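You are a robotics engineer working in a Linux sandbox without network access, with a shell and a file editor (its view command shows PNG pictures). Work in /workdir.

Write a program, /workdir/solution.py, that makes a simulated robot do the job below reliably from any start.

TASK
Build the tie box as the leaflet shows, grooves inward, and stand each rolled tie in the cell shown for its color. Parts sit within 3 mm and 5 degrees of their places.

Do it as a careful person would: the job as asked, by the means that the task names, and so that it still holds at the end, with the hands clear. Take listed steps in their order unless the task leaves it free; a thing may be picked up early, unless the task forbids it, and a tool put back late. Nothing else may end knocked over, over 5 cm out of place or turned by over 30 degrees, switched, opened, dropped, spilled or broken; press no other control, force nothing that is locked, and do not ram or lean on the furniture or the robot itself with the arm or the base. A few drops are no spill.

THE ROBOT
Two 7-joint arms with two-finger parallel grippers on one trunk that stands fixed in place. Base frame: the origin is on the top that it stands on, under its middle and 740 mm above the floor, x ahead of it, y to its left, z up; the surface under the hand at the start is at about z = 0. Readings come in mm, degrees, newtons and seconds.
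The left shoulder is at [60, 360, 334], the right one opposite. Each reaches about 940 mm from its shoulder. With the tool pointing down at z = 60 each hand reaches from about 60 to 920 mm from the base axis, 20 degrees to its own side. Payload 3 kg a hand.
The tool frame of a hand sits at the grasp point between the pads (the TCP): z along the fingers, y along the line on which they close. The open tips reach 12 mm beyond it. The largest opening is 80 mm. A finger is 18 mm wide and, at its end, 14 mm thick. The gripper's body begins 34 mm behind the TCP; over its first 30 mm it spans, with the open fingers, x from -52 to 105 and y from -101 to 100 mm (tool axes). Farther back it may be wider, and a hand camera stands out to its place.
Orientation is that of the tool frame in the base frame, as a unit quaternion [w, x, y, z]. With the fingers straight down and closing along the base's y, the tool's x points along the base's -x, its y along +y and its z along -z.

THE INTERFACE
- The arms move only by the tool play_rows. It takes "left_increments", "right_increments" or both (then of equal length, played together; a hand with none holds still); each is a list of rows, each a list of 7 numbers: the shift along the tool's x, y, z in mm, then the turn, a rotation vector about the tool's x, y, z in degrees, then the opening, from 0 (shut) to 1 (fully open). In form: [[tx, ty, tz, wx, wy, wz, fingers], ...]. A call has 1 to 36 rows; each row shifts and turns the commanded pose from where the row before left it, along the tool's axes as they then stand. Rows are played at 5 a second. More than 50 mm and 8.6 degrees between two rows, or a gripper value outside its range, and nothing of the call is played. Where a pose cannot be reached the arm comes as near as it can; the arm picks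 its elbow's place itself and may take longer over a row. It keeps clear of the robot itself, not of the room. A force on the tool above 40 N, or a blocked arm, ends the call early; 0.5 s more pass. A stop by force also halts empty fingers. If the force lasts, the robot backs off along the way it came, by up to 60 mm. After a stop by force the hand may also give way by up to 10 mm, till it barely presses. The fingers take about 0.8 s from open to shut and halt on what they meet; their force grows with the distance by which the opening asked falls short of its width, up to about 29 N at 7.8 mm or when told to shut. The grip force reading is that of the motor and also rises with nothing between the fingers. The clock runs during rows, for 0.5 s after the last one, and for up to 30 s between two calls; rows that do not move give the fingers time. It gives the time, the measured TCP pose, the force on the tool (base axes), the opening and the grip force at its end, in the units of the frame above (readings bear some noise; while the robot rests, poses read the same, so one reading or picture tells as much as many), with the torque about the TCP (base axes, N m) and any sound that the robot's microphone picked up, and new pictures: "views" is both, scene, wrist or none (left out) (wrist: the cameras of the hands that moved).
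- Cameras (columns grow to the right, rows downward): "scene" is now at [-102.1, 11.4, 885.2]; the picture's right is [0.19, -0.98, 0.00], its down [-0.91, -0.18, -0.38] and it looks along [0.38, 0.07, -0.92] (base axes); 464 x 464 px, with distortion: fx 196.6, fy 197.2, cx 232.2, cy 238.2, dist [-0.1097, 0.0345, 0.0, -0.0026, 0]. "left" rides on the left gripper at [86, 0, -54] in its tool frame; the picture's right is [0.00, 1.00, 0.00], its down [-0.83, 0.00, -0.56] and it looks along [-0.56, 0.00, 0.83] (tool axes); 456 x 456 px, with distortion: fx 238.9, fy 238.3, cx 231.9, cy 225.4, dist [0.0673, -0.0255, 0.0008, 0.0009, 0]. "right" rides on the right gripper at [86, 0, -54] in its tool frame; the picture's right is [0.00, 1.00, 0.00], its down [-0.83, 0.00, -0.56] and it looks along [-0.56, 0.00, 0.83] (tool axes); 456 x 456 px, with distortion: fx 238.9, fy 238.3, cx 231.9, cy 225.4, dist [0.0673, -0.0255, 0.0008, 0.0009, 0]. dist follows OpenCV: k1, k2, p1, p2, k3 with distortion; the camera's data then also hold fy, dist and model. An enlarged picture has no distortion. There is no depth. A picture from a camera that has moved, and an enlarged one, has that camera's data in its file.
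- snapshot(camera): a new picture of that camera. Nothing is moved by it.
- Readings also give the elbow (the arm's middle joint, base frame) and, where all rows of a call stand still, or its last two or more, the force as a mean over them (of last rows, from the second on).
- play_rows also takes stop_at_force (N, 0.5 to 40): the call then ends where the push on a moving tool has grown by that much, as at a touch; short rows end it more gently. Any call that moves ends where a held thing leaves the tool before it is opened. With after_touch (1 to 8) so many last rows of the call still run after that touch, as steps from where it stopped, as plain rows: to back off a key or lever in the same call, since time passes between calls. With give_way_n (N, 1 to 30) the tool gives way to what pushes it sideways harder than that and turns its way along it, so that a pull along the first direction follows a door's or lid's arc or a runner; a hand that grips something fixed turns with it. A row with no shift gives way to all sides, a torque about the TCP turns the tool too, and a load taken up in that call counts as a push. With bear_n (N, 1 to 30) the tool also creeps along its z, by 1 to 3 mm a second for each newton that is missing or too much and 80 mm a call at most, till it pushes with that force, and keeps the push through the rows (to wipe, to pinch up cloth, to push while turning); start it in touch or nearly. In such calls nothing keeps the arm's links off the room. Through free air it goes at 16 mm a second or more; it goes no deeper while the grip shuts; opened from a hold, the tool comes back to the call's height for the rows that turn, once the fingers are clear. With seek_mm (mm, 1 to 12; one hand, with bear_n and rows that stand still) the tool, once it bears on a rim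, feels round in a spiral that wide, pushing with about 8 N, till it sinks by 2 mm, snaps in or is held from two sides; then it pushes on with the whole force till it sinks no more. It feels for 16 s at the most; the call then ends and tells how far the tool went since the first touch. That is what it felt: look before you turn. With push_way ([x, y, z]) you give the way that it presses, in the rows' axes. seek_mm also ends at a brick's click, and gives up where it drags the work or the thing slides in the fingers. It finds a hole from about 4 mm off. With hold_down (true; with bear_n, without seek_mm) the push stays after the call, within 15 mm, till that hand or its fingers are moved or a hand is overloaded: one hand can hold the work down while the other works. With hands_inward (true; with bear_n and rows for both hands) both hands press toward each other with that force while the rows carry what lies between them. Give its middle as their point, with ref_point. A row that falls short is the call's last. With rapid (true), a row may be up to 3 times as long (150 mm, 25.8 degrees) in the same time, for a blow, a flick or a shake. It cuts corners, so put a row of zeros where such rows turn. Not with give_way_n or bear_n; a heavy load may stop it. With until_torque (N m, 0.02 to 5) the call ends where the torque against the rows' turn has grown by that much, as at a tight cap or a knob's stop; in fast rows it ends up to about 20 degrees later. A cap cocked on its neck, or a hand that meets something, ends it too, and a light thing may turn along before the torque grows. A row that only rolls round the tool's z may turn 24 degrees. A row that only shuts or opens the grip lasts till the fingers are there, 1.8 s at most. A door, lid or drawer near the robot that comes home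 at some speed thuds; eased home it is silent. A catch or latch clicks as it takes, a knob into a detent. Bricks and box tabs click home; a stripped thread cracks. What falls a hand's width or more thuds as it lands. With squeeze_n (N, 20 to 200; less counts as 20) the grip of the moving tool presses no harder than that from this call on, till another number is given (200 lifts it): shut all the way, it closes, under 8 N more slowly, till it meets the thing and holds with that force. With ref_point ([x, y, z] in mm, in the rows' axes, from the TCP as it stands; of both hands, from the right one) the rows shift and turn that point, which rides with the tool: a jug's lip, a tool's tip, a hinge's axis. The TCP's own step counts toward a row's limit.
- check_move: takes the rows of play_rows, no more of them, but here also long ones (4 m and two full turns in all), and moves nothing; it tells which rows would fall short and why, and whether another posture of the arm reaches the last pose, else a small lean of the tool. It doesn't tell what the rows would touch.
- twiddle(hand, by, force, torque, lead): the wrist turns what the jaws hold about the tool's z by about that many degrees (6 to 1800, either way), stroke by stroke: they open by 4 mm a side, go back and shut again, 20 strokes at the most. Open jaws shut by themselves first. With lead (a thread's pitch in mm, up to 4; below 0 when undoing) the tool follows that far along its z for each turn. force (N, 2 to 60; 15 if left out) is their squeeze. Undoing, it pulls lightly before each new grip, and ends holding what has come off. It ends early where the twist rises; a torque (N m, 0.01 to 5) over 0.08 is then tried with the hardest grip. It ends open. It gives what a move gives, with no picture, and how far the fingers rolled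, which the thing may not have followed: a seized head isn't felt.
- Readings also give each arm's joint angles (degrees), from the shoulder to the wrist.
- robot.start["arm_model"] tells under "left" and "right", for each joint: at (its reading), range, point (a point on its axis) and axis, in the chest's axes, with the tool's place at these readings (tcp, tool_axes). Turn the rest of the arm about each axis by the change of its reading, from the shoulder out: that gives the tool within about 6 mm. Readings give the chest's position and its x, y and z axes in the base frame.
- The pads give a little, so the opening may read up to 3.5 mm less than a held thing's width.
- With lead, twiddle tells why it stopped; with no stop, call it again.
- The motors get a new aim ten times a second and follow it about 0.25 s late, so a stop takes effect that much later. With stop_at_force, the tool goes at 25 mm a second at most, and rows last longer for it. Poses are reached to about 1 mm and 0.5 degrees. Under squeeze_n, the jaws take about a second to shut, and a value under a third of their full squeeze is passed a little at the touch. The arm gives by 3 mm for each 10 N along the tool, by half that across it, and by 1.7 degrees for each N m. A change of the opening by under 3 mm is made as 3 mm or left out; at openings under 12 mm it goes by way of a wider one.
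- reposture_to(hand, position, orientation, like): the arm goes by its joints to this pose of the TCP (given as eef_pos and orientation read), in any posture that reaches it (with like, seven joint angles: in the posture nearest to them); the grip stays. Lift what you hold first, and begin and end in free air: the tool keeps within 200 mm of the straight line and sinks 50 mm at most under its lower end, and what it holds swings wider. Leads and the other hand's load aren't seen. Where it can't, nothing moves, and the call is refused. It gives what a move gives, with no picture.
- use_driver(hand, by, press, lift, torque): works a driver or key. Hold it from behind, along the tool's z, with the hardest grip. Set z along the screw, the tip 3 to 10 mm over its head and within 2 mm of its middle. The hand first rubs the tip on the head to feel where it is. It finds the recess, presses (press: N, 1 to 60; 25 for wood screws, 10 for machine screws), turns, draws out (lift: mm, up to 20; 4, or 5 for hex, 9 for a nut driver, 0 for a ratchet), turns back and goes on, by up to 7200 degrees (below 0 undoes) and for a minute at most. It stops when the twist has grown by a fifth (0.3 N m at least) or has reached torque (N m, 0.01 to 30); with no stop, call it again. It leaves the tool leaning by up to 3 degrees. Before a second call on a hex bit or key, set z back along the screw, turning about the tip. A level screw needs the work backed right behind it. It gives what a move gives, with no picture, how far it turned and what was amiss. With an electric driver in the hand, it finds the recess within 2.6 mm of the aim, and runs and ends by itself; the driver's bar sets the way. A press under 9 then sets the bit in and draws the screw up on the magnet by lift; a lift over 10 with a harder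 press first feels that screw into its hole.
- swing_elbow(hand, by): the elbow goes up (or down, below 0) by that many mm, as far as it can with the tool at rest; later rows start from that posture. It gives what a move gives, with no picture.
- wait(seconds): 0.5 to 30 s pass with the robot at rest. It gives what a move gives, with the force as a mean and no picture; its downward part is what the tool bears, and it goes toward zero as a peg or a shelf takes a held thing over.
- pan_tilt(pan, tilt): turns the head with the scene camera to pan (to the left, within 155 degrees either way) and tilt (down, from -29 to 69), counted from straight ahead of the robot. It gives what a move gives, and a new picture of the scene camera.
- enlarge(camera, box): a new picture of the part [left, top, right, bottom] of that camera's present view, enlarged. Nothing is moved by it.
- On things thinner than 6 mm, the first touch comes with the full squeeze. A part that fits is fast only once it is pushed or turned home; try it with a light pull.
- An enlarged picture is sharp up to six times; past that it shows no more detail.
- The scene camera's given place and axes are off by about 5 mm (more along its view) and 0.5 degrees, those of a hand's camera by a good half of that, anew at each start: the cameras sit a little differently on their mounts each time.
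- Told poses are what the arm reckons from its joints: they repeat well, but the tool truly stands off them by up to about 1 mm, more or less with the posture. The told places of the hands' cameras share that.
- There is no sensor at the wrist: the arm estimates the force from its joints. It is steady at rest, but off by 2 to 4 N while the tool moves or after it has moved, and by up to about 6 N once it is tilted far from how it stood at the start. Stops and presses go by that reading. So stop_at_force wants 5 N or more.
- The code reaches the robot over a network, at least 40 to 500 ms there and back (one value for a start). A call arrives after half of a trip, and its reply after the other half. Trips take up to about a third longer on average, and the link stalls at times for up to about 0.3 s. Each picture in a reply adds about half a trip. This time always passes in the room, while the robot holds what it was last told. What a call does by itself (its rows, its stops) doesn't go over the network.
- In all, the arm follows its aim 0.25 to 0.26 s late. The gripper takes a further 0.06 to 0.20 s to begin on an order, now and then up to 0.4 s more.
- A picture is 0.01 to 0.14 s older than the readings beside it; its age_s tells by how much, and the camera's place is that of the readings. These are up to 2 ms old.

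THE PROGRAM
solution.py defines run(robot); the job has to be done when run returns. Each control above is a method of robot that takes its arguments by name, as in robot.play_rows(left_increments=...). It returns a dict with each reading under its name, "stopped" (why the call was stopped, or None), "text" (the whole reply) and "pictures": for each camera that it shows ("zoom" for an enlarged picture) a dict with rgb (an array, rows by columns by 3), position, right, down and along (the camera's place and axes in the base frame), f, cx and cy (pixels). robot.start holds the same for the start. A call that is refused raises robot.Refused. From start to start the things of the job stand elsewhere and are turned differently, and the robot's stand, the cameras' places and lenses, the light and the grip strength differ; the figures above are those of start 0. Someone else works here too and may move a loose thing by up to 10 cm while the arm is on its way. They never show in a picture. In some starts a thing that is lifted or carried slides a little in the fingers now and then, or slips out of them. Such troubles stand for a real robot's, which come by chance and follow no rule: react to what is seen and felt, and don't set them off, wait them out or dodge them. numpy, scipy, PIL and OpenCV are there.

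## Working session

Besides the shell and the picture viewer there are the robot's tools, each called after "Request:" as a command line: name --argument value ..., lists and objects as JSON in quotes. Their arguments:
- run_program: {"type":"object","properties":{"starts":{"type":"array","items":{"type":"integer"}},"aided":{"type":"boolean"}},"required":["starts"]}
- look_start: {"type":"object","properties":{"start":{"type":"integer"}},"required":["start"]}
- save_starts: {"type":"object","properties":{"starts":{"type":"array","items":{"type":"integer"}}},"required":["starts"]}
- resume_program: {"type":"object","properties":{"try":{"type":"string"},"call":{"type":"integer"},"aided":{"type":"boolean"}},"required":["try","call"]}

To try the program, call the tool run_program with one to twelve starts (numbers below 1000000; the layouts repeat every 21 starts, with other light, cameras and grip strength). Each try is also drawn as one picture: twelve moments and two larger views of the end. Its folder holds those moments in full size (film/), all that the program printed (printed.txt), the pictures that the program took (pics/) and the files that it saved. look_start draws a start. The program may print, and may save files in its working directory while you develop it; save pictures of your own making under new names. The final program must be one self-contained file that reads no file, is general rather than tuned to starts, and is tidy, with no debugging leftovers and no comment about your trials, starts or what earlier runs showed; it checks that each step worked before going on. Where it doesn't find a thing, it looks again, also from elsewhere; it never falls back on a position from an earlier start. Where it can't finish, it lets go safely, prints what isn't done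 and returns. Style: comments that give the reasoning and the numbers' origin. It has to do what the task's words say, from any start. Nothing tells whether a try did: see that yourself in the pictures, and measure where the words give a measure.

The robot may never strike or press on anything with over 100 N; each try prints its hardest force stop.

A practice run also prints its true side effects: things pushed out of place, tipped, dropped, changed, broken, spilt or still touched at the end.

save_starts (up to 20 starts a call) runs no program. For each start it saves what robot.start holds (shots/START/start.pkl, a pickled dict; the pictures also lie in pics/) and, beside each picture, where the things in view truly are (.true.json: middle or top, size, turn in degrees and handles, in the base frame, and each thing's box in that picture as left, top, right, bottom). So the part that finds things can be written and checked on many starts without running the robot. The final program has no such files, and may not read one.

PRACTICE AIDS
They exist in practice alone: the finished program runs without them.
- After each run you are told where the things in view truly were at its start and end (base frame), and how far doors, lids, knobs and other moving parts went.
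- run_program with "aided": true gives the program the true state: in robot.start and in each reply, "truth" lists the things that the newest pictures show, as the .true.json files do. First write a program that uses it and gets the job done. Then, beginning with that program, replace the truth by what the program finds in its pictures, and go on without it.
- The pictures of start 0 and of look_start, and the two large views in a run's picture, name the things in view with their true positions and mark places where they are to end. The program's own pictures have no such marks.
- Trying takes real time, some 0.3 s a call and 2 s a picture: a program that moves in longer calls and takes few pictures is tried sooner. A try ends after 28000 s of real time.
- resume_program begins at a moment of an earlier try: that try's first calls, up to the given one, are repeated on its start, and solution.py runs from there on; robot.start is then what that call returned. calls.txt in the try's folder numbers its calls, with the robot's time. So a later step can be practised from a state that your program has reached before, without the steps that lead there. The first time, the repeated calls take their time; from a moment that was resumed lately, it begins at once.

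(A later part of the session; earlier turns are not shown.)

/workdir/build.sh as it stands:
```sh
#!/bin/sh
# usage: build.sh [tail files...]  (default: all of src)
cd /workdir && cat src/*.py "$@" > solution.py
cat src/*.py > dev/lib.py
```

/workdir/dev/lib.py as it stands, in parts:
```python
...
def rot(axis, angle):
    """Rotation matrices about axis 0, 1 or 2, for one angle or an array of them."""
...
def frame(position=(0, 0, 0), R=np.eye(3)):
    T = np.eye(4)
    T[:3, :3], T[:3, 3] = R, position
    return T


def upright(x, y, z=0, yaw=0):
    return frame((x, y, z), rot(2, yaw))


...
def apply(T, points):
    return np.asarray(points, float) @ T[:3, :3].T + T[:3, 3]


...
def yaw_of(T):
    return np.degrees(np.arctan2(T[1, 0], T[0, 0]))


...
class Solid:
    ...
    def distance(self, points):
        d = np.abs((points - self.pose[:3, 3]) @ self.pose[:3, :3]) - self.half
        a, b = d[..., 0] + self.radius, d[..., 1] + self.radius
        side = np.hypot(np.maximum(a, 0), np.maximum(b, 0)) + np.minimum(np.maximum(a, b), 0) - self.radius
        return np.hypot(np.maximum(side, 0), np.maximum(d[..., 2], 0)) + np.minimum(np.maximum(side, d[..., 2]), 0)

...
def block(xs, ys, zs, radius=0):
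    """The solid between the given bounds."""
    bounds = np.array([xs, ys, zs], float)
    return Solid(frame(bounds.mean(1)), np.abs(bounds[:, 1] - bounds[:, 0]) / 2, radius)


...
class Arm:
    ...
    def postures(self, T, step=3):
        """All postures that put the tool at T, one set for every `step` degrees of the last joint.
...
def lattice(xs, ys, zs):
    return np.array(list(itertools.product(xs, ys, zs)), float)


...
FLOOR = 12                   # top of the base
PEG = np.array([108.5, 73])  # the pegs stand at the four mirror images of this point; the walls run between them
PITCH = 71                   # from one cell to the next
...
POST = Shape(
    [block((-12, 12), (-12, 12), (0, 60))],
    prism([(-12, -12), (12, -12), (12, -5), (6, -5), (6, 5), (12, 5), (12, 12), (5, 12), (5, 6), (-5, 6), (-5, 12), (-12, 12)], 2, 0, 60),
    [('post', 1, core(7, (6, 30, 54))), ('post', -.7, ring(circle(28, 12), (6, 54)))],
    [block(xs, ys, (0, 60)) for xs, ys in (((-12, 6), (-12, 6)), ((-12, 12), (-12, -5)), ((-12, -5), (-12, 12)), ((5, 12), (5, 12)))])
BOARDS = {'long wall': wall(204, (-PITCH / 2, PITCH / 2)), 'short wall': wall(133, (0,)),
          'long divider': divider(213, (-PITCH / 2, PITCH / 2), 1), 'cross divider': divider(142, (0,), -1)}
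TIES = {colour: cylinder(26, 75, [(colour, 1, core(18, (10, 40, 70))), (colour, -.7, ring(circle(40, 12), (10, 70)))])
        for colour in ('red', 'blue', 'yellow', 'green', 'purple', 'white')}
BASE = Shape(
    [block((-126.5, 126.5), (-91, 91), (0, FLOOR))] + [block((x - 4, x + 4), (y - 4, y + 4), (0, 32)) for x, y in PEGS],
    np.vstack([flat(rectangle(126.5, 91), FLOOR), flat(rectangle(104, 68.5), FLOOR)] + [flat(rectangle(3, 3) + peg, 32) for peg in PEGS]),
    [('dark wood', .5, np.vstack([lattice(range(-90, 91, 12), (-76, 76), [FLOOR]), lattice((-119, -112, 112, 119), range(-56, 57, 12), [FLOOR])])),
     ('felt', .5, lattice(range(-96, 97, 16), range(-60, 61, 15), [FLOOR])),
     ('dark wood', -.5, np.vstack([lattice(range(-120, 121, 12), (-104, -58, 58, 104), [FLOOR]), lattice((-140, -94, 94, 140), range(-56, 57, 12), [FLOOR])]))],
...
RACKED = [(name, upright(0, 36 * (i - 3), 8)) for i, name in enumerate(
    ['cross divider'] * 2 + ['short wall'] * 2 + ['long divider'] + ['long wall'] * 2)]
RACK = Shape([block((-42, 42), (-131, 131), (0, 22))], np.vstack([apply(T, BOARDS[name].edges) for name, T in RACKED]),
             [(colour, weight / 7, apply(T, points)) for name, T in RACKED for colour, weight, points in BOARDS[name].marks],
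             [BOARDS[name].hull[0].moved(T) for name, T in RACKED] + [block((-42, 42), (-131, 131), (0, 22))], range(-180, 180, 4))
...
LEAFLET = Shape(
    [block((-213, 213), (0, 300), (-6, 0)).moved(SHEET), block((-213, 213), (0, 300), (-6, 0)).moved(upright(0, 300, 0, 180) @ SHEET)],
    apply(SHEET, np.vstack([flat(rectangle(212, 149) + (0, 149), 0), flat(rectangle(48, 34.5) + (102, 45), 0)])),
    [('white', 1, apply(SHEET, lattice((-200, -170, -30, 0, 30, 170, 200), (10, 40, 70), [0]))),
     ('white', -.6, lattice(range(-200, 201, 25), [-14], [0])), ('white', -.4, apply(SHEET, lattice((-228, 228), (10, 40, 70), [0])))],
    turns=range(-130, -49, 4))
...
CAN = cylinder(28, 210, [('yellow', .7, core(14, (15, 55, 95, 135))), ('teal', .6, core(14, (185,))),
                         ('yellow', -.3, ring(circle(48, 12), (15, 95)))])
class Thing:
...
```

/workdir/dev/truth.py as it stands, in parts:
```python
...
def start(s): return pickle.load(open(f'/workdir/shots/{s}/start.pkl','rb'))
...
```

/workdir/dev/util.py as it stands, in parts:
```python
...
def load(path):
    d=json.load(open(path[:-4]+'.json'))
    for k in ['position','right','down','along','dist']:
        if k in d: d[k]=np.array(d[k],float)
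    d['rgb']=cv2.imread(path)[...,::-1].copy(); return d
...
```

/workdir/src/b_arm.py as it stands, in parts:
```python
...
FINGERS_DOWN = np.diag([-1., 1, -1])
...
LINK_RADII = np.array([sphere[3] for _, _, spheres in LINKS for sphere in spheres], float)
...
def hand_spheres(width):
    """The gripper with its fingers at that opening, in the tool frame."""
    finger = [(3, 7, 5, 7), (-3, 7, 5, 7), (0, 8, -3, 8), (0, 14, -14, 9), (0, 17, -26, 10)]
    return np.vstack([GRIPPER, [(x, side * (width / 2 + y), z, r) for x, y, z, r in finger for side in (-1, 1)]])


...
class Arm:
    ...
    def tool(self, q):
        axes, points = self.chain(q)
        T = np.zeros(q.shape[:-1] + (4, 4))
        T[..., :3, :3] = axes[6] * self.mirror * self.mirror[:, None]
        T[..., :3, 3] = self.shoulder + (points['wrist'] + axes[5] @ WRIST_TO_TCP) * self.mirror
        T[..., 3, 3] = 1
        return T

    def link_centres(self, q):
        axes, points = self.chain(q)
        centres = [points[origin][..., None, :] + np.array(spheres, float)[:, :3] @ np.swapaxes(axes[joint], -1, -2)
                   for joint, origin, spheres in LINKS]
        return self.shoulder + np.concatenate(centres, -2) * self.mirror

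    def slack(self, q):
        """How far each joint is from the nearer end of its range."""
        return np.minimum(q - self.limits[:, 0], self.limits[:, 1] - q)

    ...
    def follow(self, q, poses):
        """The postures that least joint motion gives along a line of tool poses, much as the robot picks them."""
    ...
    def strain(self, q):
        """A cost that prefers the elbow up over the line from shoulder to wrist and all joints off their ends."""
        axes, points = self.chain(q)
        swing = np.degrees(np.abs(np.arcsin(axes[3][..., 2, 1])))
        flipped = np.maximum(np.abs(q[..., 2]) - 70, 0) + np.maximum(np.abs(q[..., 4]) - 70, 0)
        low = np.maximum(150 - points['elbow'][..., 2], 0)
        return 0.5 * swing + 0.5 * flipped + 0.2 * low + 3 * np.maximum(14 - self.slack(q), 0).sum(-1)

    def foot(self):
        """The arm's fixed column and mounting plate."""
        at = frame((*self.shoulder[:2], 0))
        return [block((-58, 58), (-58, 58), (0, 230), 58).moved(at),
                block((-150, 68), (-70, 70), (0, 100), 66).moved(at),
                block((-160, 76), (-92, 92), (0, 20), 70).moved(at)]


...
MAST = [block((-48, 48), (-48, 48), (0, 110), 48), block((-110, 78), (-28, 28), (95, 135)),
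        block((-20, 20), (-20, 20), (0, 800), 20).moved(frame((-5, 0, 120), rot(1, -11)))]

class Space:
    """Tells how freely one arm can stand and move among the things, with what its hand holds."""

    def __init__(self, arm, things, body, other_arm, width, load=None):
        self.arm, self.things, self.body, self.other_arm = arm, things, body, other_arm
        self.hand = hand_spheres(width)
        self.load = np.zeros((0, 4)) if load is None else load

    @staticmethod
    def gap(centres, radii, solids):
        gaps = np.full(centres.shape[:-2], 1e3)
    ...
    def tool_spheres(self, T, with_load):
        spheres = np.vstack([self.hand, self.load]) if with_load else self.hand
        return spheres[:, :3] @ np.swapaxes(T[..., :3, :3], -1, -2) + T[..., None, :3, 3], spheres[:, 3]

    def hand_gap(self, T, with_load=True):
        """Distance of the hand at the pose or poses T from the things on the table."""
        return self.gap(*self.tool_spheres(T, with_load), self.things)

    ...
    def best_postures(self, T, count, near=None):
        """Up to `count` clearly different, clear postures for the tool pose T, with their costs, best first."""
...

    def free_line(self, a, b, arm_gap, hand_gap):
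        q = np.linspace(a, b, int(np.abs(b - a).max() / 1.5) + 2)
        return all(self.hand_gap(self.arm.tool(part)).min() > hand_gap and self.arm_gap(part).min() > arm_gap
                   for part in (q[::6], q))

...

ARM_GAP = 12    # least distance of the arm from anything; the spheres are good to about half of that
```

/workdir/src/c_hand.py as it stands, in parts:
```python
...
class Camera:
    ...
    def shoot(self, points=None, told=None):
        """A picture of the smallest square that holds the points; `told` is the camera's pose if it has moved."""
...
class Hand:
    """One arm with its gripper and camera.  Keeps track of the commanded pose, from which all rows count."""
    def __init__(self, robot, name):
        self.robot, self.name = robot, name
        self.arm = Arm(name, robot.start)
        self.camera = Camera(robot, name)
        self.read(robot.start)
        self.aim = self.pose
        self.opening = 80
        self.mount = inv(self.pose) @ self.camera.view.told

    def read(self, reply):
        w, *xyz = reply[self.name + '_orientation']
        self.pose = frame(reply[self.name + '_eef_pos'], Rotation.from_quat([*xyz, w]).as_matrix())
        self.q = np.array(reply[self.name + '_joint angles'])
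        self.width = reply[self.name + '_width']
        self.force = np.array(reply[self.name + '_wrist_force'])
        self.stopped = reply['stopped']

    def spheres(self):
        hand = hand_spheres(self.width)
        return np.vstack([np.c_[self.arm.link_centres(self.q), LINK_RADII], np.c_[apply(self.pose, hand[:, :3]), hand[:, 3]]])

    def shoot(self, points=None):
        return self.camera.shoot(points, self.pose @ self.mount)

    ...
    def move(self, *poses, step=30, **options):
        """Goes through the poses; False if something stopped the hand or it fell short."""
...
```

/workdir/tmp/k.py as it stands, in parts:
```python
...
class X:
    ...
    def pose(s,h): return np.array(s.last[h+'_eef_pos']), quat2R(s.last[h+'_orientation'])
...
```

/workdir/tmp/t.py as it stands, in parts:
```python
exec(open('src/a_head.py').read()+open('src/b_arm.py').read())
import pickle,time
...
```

View /workdir/tmp/m.png

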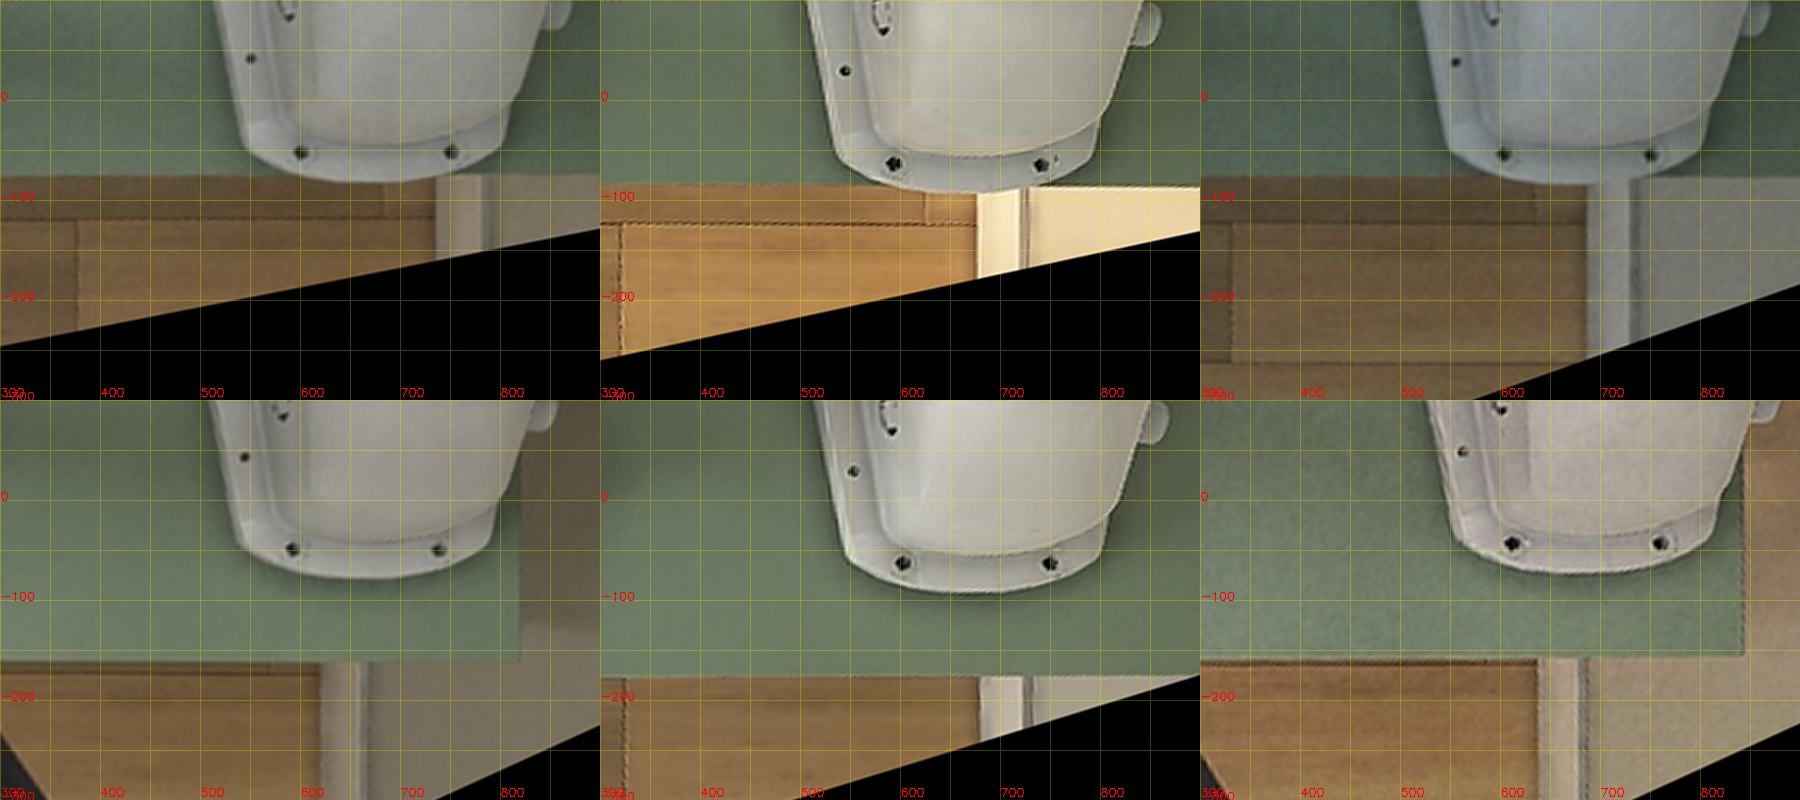

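```bash
cd /workdir && python - <<'E'
s=open('src/b_arm.py').read()
s=s.replace("\n\nARM_GAP = 12    # least distance of the arm from anything; the spheres are good to about half of that\n","")
s=s.replace("\n\nARM_GAP = 12    # least distance of the arm from anything; the spheres are good to about half of that","")
s=s.replace("\n\nclass Space:","""
ARM_GAP = 12     # least distance of the arm from anything; its spheres are good to about half of that
HAND_GAP = 1.5   # least distance of the fingers from what stands beside the thing that they take


class Space:""")
s=s.replace("    def free_line(self","""    def way_down(self, T, lift):
        \"\"\"How to come to the tool pose T along a line from `lift` higher up: (cost, posture there, pose there).

        The line is upright if that is possible, else it runs along the fingers.  The cost is infinite if neither is.
        \"\"\"
        for penalty, way in (0, np.array([0, 0, 1.])), (20, -T[:3, 2] / max(-T[2, 2], .7)):
            line = np.array([frame(way * lift * share) @ T for share in (1, .66, .33, 0)])
            gap = self.hand_gap(line, with_load=False).min()
            if gap < HAND_GAP or self.gap(*self.tool_spheres(line, False), self.body).min() < ARM_GAP:
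                continue
            options = []
            for _, q in self.best_postures(line[0], 3):
                path = np.vstack([q, self.arm.follow(q, line[1:])])
                if np.isfinite(path).all() and self.arm.slack(path).min() > 3:
                    arm_gap = self.arm_gap(path).min()
                    if arm_gap > ARM_GAP:
                        cost = self.arm.strain(path).max() + 1.5 * max(35 - arm_gap, 0) + 3 * max(10 - gap, 0)
                        options.append((cost + penalty, q, line[0]))
            if options:
                return min(options, key=lambda option: option[0])
        return np.inf, None, None

    def free_line(self""")
open('src/b_arm.py','w').write(s.rstrip()+'\n')
E
cat > src/f_plan.py <<'E'


# ---------------------------------------------------------------------------------------------- planning

def turned(T, angles):
    return [T @ upright(0, 0, 0, angle) for angle in angles]


def same_poses(shape, pose):
    """The poses in which the part looks and serves the same as in this one."""
    if shape.hull[0].radius:
        return turned(pose, range(0, 360, 15))
    return turned(pose, (0, 180) if shape.half[1] < 3 else (0,))    # dividers have no inner side


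def grips(shape):
    """Ways to hold a part, best first: (cost, pose of the tool in the part's frame).

    The hand may lean about the line on which it closes, so the pads still lie flat; that lets it reach beside
    the mast and close to its own shoulder.  At a positive lean the camera's side is the higher one.
    """
    found = []
    for lean in 0, 10, 20, 30, 40, 50, -10, -18:
        cost = abs(lean) * (.8 if lean > 0 else 1.5) + max(lean - 30, 0)
        height = shape.height - 9 + 6 * np.sin(np.radians(abs(lean)))
        if shape.hull[0].radius:
            places = [(0, 0, 0)]
        elif shape is POST:
            places = [(0, 0, yaw) for yaw in range(0, 360, 90)]
        else:
            # A board's end is measured best straight below the camera, and has to be in its view.
            below = (rot(1, lean) @ CAMERA)[0]
            ends = np.arange(86, 30, -14)
            places = [(.4 * abs(end - below) + .5 * max(abs(shape.half[0] - end) - 20, 0), side * (end - shape.half[0]), 90 - 90 * side)
                      for end in np.r_[ends, ends[0] + 14] for side in (1, -1)
                      if (end * np.cos(np.radians(lean)) < CAMERA[0] + 1 if lean >= 0 else end < 80)]
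        found += [(cost + more, frame((x, 0, height), rot(2, yaw) @ FINGERS_DOWN @ rot(1, lean))) for more, x, yaw in places]
    return sorted(found, key=lambda grip: grip[0])


def load_spheres(shape, pose):
    """Spheres that hold a part at that pose."""
    radius = max(13, shape.half[1] * 1.25)
    xs = np.linspace(-1, 1, int(shape.half[0] / 10) + 1) * (shape.half[0] - 8) if shape.half[0] > 30 else [0]
    centres = apply(pose, lattice(xs, [0], np.linspace(radius - 4, shape.height + 4 - radius, 3)))
    return np.c_[centres, np.full(len(centres), radius)]


class Move:
    """A plan to carry a part: the hand, its grip, the poses from and to, and the ways down to both."""

    def __init__(self, cost=np.inf, hand=None, grip=None, source=None, target=None, pick=None, place=None):
        self.cost, self.hand, self.grip, self.source, self.target = cost, hand, grip, source, target
        self.pick, self.place = pick, place


class Table:
    """What stands where, and how the arms can get at it."""

    def __init__(self, hands):
        self.hands = hands
        self.things = []
        self.room = []    # the walls

    def other(self, hand):
        return self.hands[1 - self.hands.index(hand)]

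    def solids(self, *but):
        return [solid for thing in self.things if thing not in but for solid in thing.solids]

    def space(self, hand, width, but=(), load=None, other=None):
        """The space for one arm while the other stands at rest, or as the spheres `other` tell."""
        idle = self.other(hand)
        top = block((-300, 1000), (-1000, 1000), (-50, 0))
        return Space(hand.arm, self.solids(*but) + [top], MAST + idle.arm.foot() + self.room,
                     idle.spheres(idle.rest) if other is None else other, width, load)

    def plan(self, thing, targets):
        """The best move of the thing to each of the targets."""
        shape, moves = thing.shape, [Move() for _ in targets]
        lift = shape.height + 14 if shape.half[0] > 30 else 55    # a board has to clear the tops of the others
        for hand in self.hands:
            taking = self.space(hand, 2 * shape.half[1] + open_by(shape), [thing])
            leaving = self.space(hand, 2 * shape.half[1] + LET_GO, [thing])

            def best_way(space, pose, grip, lift):
                ways = []
                for same in same_poses(shape, pose):
                    ways.append((*space.way_down(same @ grip, lift), same))
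                return min(ways, key=lambda way: way[0])

            for cost, grip in grips(shape):
                if cost + 5 >= max(move.cost for move in moves):
                    break
                pick = best_way(taking, thing.pose, grip, lift)
                for i, target in enumerate(targets):
                    if cost + pick[0] + 5 < moves[i].cost:
                        place = best_way(leaving, target, grip, 72 if shape.half[0] > 30 or shape.hull[0].radius else 55)
                        if cost + pick[0] + place[0] < moves[i].cost:
                            moves[i] = Move(cost + pick[0] + place[0], hand, grip, pick[3], place[3], pick[1:3], place[1:3])
        return moves


def open_by(shape):
    """How much wider than a part the jaws open to take it: the boards stand too close for more."""
    return 7 if shape.half[0] > 30 else 14


LET_GO = 6    # how much wider than a part they open to leave it
CAMERA = np.array([86., 0, -54])    # in the tool frame

# The leaflet's steps 2 to 6: the places in the base's frame, all with the grooves inward.
STEPS = [
    ('corner post', [upright(x * PEG[0], y * PEG[1], FLOOR, yaw) for x, y, yaw in ((-1, -1, 0), (1, -1, 90), (1, 1, 180), (-1, 1, 270))]),
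    ('long wall', [upright(0, -PEG[1], FLOOR, 0), upright(0, PEG[1], FLOOR, 180)]),
    ('short wall', [upright(PEG[0], 0, FLOOR, 90), upright(-PEG[0], 0, FLOOR, 270)]),
    ('long divider', [upright(0, 0, FLOOR)]),
    ('cross divider', [upright(x * PITCH / 2, 0, FLOOR, 90) for x in (-1, 1)])]
# Steps 7 and 8: the back row of cells, then the front row.
CELLS = [upright(x * PITCH, y * PITCH / 2, FLOOR) for y in (1, -1) for x in (-1, 0, 1)]
E
python - <<'E'
s=open('/workdir/src/c_hand.py').read()
old=s[s.index("    def spheres(self):"):s.index("    def shoot(self, points=None):\n        return self.camera")]
s=s.replace(old,"""    def spheres(self, q):
        hand = hand_spheres(self.width)
        return np.vstack([np.c_[self.arm.link_centres(q), LINK_RADII], np.c_[apply(self.arm.tool(q), hand[:, :3]), hand[:, 3]]])

""")
s=s.replace("        self.opening = 80\n","""        self.opening = 80
        # At rest the arm stands folded and high, turned away from the middle as far as the side wall allows.
        self.rest = np.array([-35 if name == 'left' else -5, -36, 0, 135, 0, 80, 0.])
""")
open('/workdir/src/c_hand.py','w').write(s)
E
./build.sh; cat > tmp/feas.py <<'E'
import sys,time; sys.path.insert(0,'dev')
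from util import *; from truth import *; from lib import *
L=pickle.load(open('dev/layouts.pkl','rb'))
class R: pass
def world(s):
    r=R(); r.start=start(s); t=Table([Hand(r,n) for n in ('left','right')])
    for n,T in L[s]['things']:
        if n=='rack':
            t.things+=[Thing(m,BOARDS[m],T@U) for m,U in RACKED]
        if n=='can' and T[0,3]<500: continue
        t.things.append(Thing('corner post' if n=='post' else n,dict(leaflet=LEAFLET,can=CAN,base=BASE,rack=RACK,post=POST,**TIES)[n],T))
    t.room=[block((-500,1500),(L[s]['right']-170,-2000),(-100,1500)),block((L[s]['back'],2000),(-2000,2000),(-100,1500))]
    return t
def desc(m):
    if m.hand is None: return '--'
    lean=np.degrees(np.arcsin(m.grip[2,0]))
    return f'{m.hand.name[0]}{m.cost:.0f}'+(f'/{lean:.0f}°' if abs(lean)>1 else '')+(f'@{m.grip[0,3]:.0f}' if abs(m.grip[0,3])>22 else '')
if __name__=='__main__':
  for s in map(int,sys.argv[1:]):
    t=world(s); t0=time.time(); base=[x for x in t.things if x.name=='base'][0]; out=[]
    if s==0: print([h.arm.tool(h.rest)[:3,3] for h in t.hands])
    for name,seats in STEPS+[(c,[T]) for c,T in zip(('green','purple','white','red','blue','yellow'),CELLS)]:
        parts=[x for x in t.things if x.name==name]; tg=[base.pose@T for T in seats]
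        if not parts: continue
        M=[t.plan(p,tg) for p in parts]
        r,c=linear_sum_assignment(np.minimum([[m.cost for m in row] for row in M],1e4))
        out.append(name[:1]+name.split()[-1][:1]+':'+','.join(desc(M[i][j]) for i,j in zip(r,c)))
        for i,j in zip(r,c): parts[i].pose=tg[j]
    print(s,*out,f'{time.time()-t0:.0f}s',flush=True)
E
export OMP_NUM_THREADS=1 OPENBLAS_NUM_THREADS=1; (python tmp/feas.py $(seq 0 9) > tmp/o1 2>&1 & python tmp/feas.py $(seq 10 19) > tmp/o2 2>&1; wait); cat tmp/o1 tmp/o2
```

```text
[array([358.91, 569.13, 454.22]), array([ 423.49, -391.89,  454.22])]
0 cp:r0,r28,r28/20°,r2 lw:l93/30°,l86/20° sw:r128/30°@22,l62/20° ld:l55/30° cd:r62,l54/30°@-27 gg:r20 pp:r13 ww:r15 rr:r19 bb:l45/30° yy:r25/20° 36s
1 cp:r16/10°,r18,l29/-18°,l0 lw:l85/10°@30,l100/30° sw:r112/10°,l95 ld:l75/30° cd:r82/-18°@-27,r84/30°@-27 gg:r14 pp:l20/10° ww:l61/-18° rr:r15 bb:l30/30° yy:r21/10° 30s
2 cp:r47/30°,r29/20°,l2,r7 lw:l66/20°,l97/10°@30 sw:l121/30°@22,l71/20° ld:l73/30° cd:r103/30°@29,l102/30°@-29 gg:l36/30° pp:r16/10° ww:r15 rr:l67/30° bb:r70/30° yy:r23/20° 37s
3 cp:r8,r0,l2,-- lw:l107/30°,l75/20° sw:l83/30°@-22,l136/10° ld:l67/30° cd:l79/30°@29,l80/30°@-27 gg:l46/40° pp:r13 ww:r15 rr:r50/30° bb:r48/-18° yy:r15 32s
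4 cp:r12,r2,l1,r26/20° lw:l100/30°,l65/20° sw:l102/10°,l62/30°@-22 ld:l53/30° cd:l50/30°@-27,l61/30°@27 gg:l32/30° pp:l26/20° ww:r15 rr:r22 bb:r22/10° yy:r15 34s
5 cp:l1,r1,l36 lw:r27,l58 sw:l28,r26 ld:l19 cd:l37,l38 gg:r30/30° pp:l38/20° rr:r36/30° bb:r24/20° yy:l54/40° 21s
6 cp:r1,r40/30°,r11,r0 lw:l103/30°,l63/20° sw:l79/20°,l138/30°@22 ld:l55/30° cd:l76/30°@-27,l74/30°@29 gg:l37/30° pp:r13 ww:r14 rr:r31/30° bb:r25/20° yy:l52/40° 34s
7 cp:r1,r1,l34/30°,-- lw:l174/50°,l101/20° sw:l208,l77/30°@-22 ld:l105/10°@-34 cd:l93/30°@-29,l107/30°@29 gg:l58/40° pp:l53/40° ww:r23 rr:r77/30° bb:r35/-10° yy:r24 45s
8 cp:r3,l1,--,l34/20° lw:l52,l97/-10°@-30 sw:l114/30°@34,l42/10° ld:l45/30° cd:r47,l46/30°@-27 gg:l48/20° pp:l57/30° ww:r16 rr:r17 bb:r23/20° yy:r15 32s
9 cp:l1,l6,l0 lw:r62,r72 sw:r27,r79@22 ld:r19 cd:r37,r37 gg:r16 pp:l31/10° ww:r16 rr:r15 bb:l13 yy:l23/10° 27s
10 cp:r1,r65/30°,r20/20°,l2 lw:l60,l104/10°@30 sw:l44/10°,l106/10° ld:l68/10° cd:l74/30°@29,l61/30°@27 gg:r32/30° pp:l30/30° ww:r15 rr:l77/30° bb:r42/-10° yy:r30/20° 38s
11 cp:r7,r5,r1 lw:l66/20°,l105/30° sw:l147/40°@34,l63/20° ld:l51/30° cd:r69@-27,l74/30°@-29 gg:l68/50° pp:r17/10° ww:r15 rr:r19 bb:l32/30° yy:l20/10° 33s
12 cp:l1,r1,r46/30°,l24 lw:l111/-10°@30,l61/20°@30 sw:r80/10°,l76/20° ld:l52/30° cd:r58@-27,r61/30°@-27 gg:l69/30° pp:l26/20° ww:l15 rr:r19/10° bb:r23/20° yy:r20/10° 33s
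13 cp:l54/20°,l7,l12,r26/20° lw:l82/10°@30,l72/30° sw:r74/10°,r80/10° ld:l70/30° cd:r51@-27,r73@-27 gg:r46/20° pp:l47/-18° ww:l15 rr:r15 bb:r15/10° yy:l25/20° 29s
14 cp:--,r1,l45/20°,l0 lw:l91/30°,l64/20° sw:l176,l73/10° ld:l50/30° cd:l98/30°@29,l82/30°@29 gg:l41/30° pp:l25/20° ww:r15 rr:r32/30° bb:l77/30° yy:r18 28s
15 cp:r1,r6,l11,-- lw:l104/30°,l61/20°@30 sw:l102,l126/30°@22 ld:l75/30° cd:r128/30°@29,r124/30°@-29 gg:r16 pp:r15/10° ww:r20/10° rr:r23 bb:r13 yy:r31/30° 36s
16 cp:r0,r21/20°,l39/30°,-- lw:l247/-10°@58,l98/10°@-30 sw:l89/30°@-22,l195/30°@-34 ld:l133/-10°@34 cd:l126/30°@29,l102/30°@-29 gg:r25/10° pp:r112/-18° ww:r122/50° rr:r15 bb:r27 yy:r64/20° 42s
17 cp:l0,--,l8,r1 lw:l80/30°,l46 sw:l77/20°,l109/20° ld:l44/30° cd:r54@-27,r63@-27 gg:l62/40° pp:r13 ww:l15 rr:l36/30° bb:r13 yy:r19/10° 25s
18 cp:r1,r20/20°,r0,l42/20° lw:l107/30°,l47/10° sw:l110/10°,l81/20° ld:l61/30° cd:r106/30°@29,l109/30°@29 gg:r16 pp:r29/20° ww:l41/20° rr:r23/20° bb:r14 yy:r15 33s
19 cp:l66/-18°,--,l8/10°,r1 lw:l96/30°,l43/10° sw:l101/20°,l48/20° ld:l47/30° cd:l46/30°@-27,l45/30°@-27 gg:r15 pp:l17/10° ww:r24/20° rr:r20/10° bb:r56/20° yy:r15 31s
```

```bash
cd /workdir && cat > tmp/feas2.py <<'E'
import sys; sys.path.insert(0,'tmp')
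from feas import *
for s in (3,7,8,14,15,16,17,19):
    t=world(s); base=[x for x in t.things if x.name=='base'][0]; tg=[base.pose@T for T in STEPS[0][1]]
    for p in [x for x in t.things if x.name=='corner post']:
        ms=t.plan(p,tg)
        if all(m.hand for m in ms): continue
        print(s,p.pose[:2,3],round(yaw_of(p.pose)),[desc(m) for m in ms])
        if any(m.hand for m in ms): continue
        print('    near',[(o.name,o.pose[:2,3].round()) for o in t.things if o is not p and min(x.distance(p.pose[:3,3]+(0,0,40)) for x in o.solids)<70])
        for h in t.hands:
            sp=t.space(h,38,[p]); res=[]
            for c,g in grips(POST):
                T=p.pose@g; hg=sp.hand_gap(T[None]).min(); bg=sp.gap(*sp.tool_spheres(T[None],False),sp.body).min()
                q=h.arm.postures(T); ag=sp.arm_gap(q).max() if len(q) else -99
                res.append((min(hg,bg-10,ag-10),f'y{yaw_of(g):.0f} l{np.degrees(np.arcsin(g[2,0])):.0f} h{hg:.0f} b{bg:.0f} a{ag:.0f} c{sp.way_down(T,55)[0]:.0f}'))
            print('    ',h.name,[r[1] for r in sorted(res)[::-1][:4]])
E
python tmp/feas2.py
```

```text
3 [ 45. -80.] -57 ['--', '--', '--', '--']
    near []
     left ['y180 l40 h3 b20 a20 cinf', 'y180 l50 h1 b33 a32 cinf', 'y-0 l-18 h9 b10 a10 cinf', 'y180 l30 h6 b5 a5 cinf']
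     right ['y180 l40 h3 b20 a20 cinf', 'y180 l50 h1 b33 a33 cinf', 'y-0 l-18 h9 b10 a10 cinf', 'y180 l30 h6 b5 a5 cinf']
7 [184.  95.] -39 ['--', 'r6', 'r1', 'r59/10°']
7 [184.  21.] 171 ['--', 'r1', 'r1', 'l65/-18°']
7 [ 286. -144.] 84 ['--', 'r19/20°', 'l19/10°', 'l34/30°']
7 [160. -93.] -109 ['--', 'l61/20°', 'l19/10°', 'l73']
8 [119.  22.] 17 ['--', '--', '--', '--']
    near [('base', array([269., 156.])), ('red', array([198.,   6.])), ('purple', array([ 88., -68.]))]
     left ['y-0 l-18 h11 b5 a5 cinf', 'y180 l40 h-6 b12 a12 cinf', 'y180 l50 h-6 b26 a26 cinf', 'y180 l30 h-5 b2 a2 cinf']
     right ['y-0 l-18 h11 b5 a5 cinf', 'y180 l40 h-6 b12 a12 cinf', 'y180 l50 h-6 b26 a26 cinf', 'y180 l30 h-5 b2 a2 cinf']
14 [92. 26.] 114 ['--', '--', '--', '--']
    near []
     left ['y90 l40 h2 b10 a10 cinf', 'y90 l50 h-1 b15 a15 cinf', 'y90 l30 h6 b2 a2 cinf', 'y90 l20 h9 b-9 a-9 cinf']
     right ['y90 l40 h2 b10 a10 cinf', 'y90 l50 h-1 b15 a15 cinf', 'y90 l30 h6 b2 a2 cinf', 'y90 l20 h9 b-9 a-9 cinf']
14 [  70. -205.] -127 ['--', 'l43/20°', 'l28/20°', 'l45/20°']
15 [116.  73.] 114 ['--', '--', '--', '--']
    near [('white', array([111., 141.]))]
     left ['y-90 l0 h1 b9 a9 cinf', 'y-90 l-10 h-2 b16 a16 cinf', 'y-90 l-18 h-4 b23 a23 cinf', 'y-90 l10 h4 b6 a6 cinf']
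     right ['y-90 l0 h1 b9 a9 cinf', 'y-90 l-10 h-2 b16 a16 cinf', 'y-90 l-18 h-4 b23 a23 cinf', 'y-90 l10 h4 b6 a6 cinf']
16 [189.  84.] -173 ['r0', 'r79/20°', '--', 'r9/10°']
16 [ 81. 184.] -16 ['r20/20°', 'r107', '--', 'r21/20°']
16 [ 349. -211.] 60 ['r21/10°', 'l39/30°', '--', 'r20/10°']
16 [ 137. -161.] -132 ['l39/10°', 'l56/30°', '--', 'r79']
17 [143.  26.] -178 ['--', '--', '--', '--']
    near [('blue', array([164.,  92.]))]
     left ['y180 l-10 h-1 b20 a20 cinf', 'y180 l0 h2 b8 a8 cinf', 'y180 l-18 h-3 b30 a30 cinf', 'y-0 l30 h-5 b8 a8 cinf']
     right ['y180 l-10 h-1 b20 a20 cinf', 'y180 l0 h2 b8 a8 cinf', 'y180 l-18 h-3 b30 a30 cinf', 'y-0 l30 h-5 b8 a8 cinf']
19 [ 88. -40.] 161 ['--', '--', '--', '--']
    near []
     left ['y-0 l40 h0 b10 a10 cinf', 'y-0 l50 h-4 b15 a15 cinf', 'y-0 l30 h11 b2 a2 cinf', 'y-0 l20 h23 b-9 a-9 cinf']
     right ['y-0 l40 h0 b10 a10 cinf', 'y-0 l50 h-4 b15 a15 cinf', 'y-0 l30 h11 b2 a2 cinf', 'y-0 l20 h23 b-9 a-9 cinf']
```

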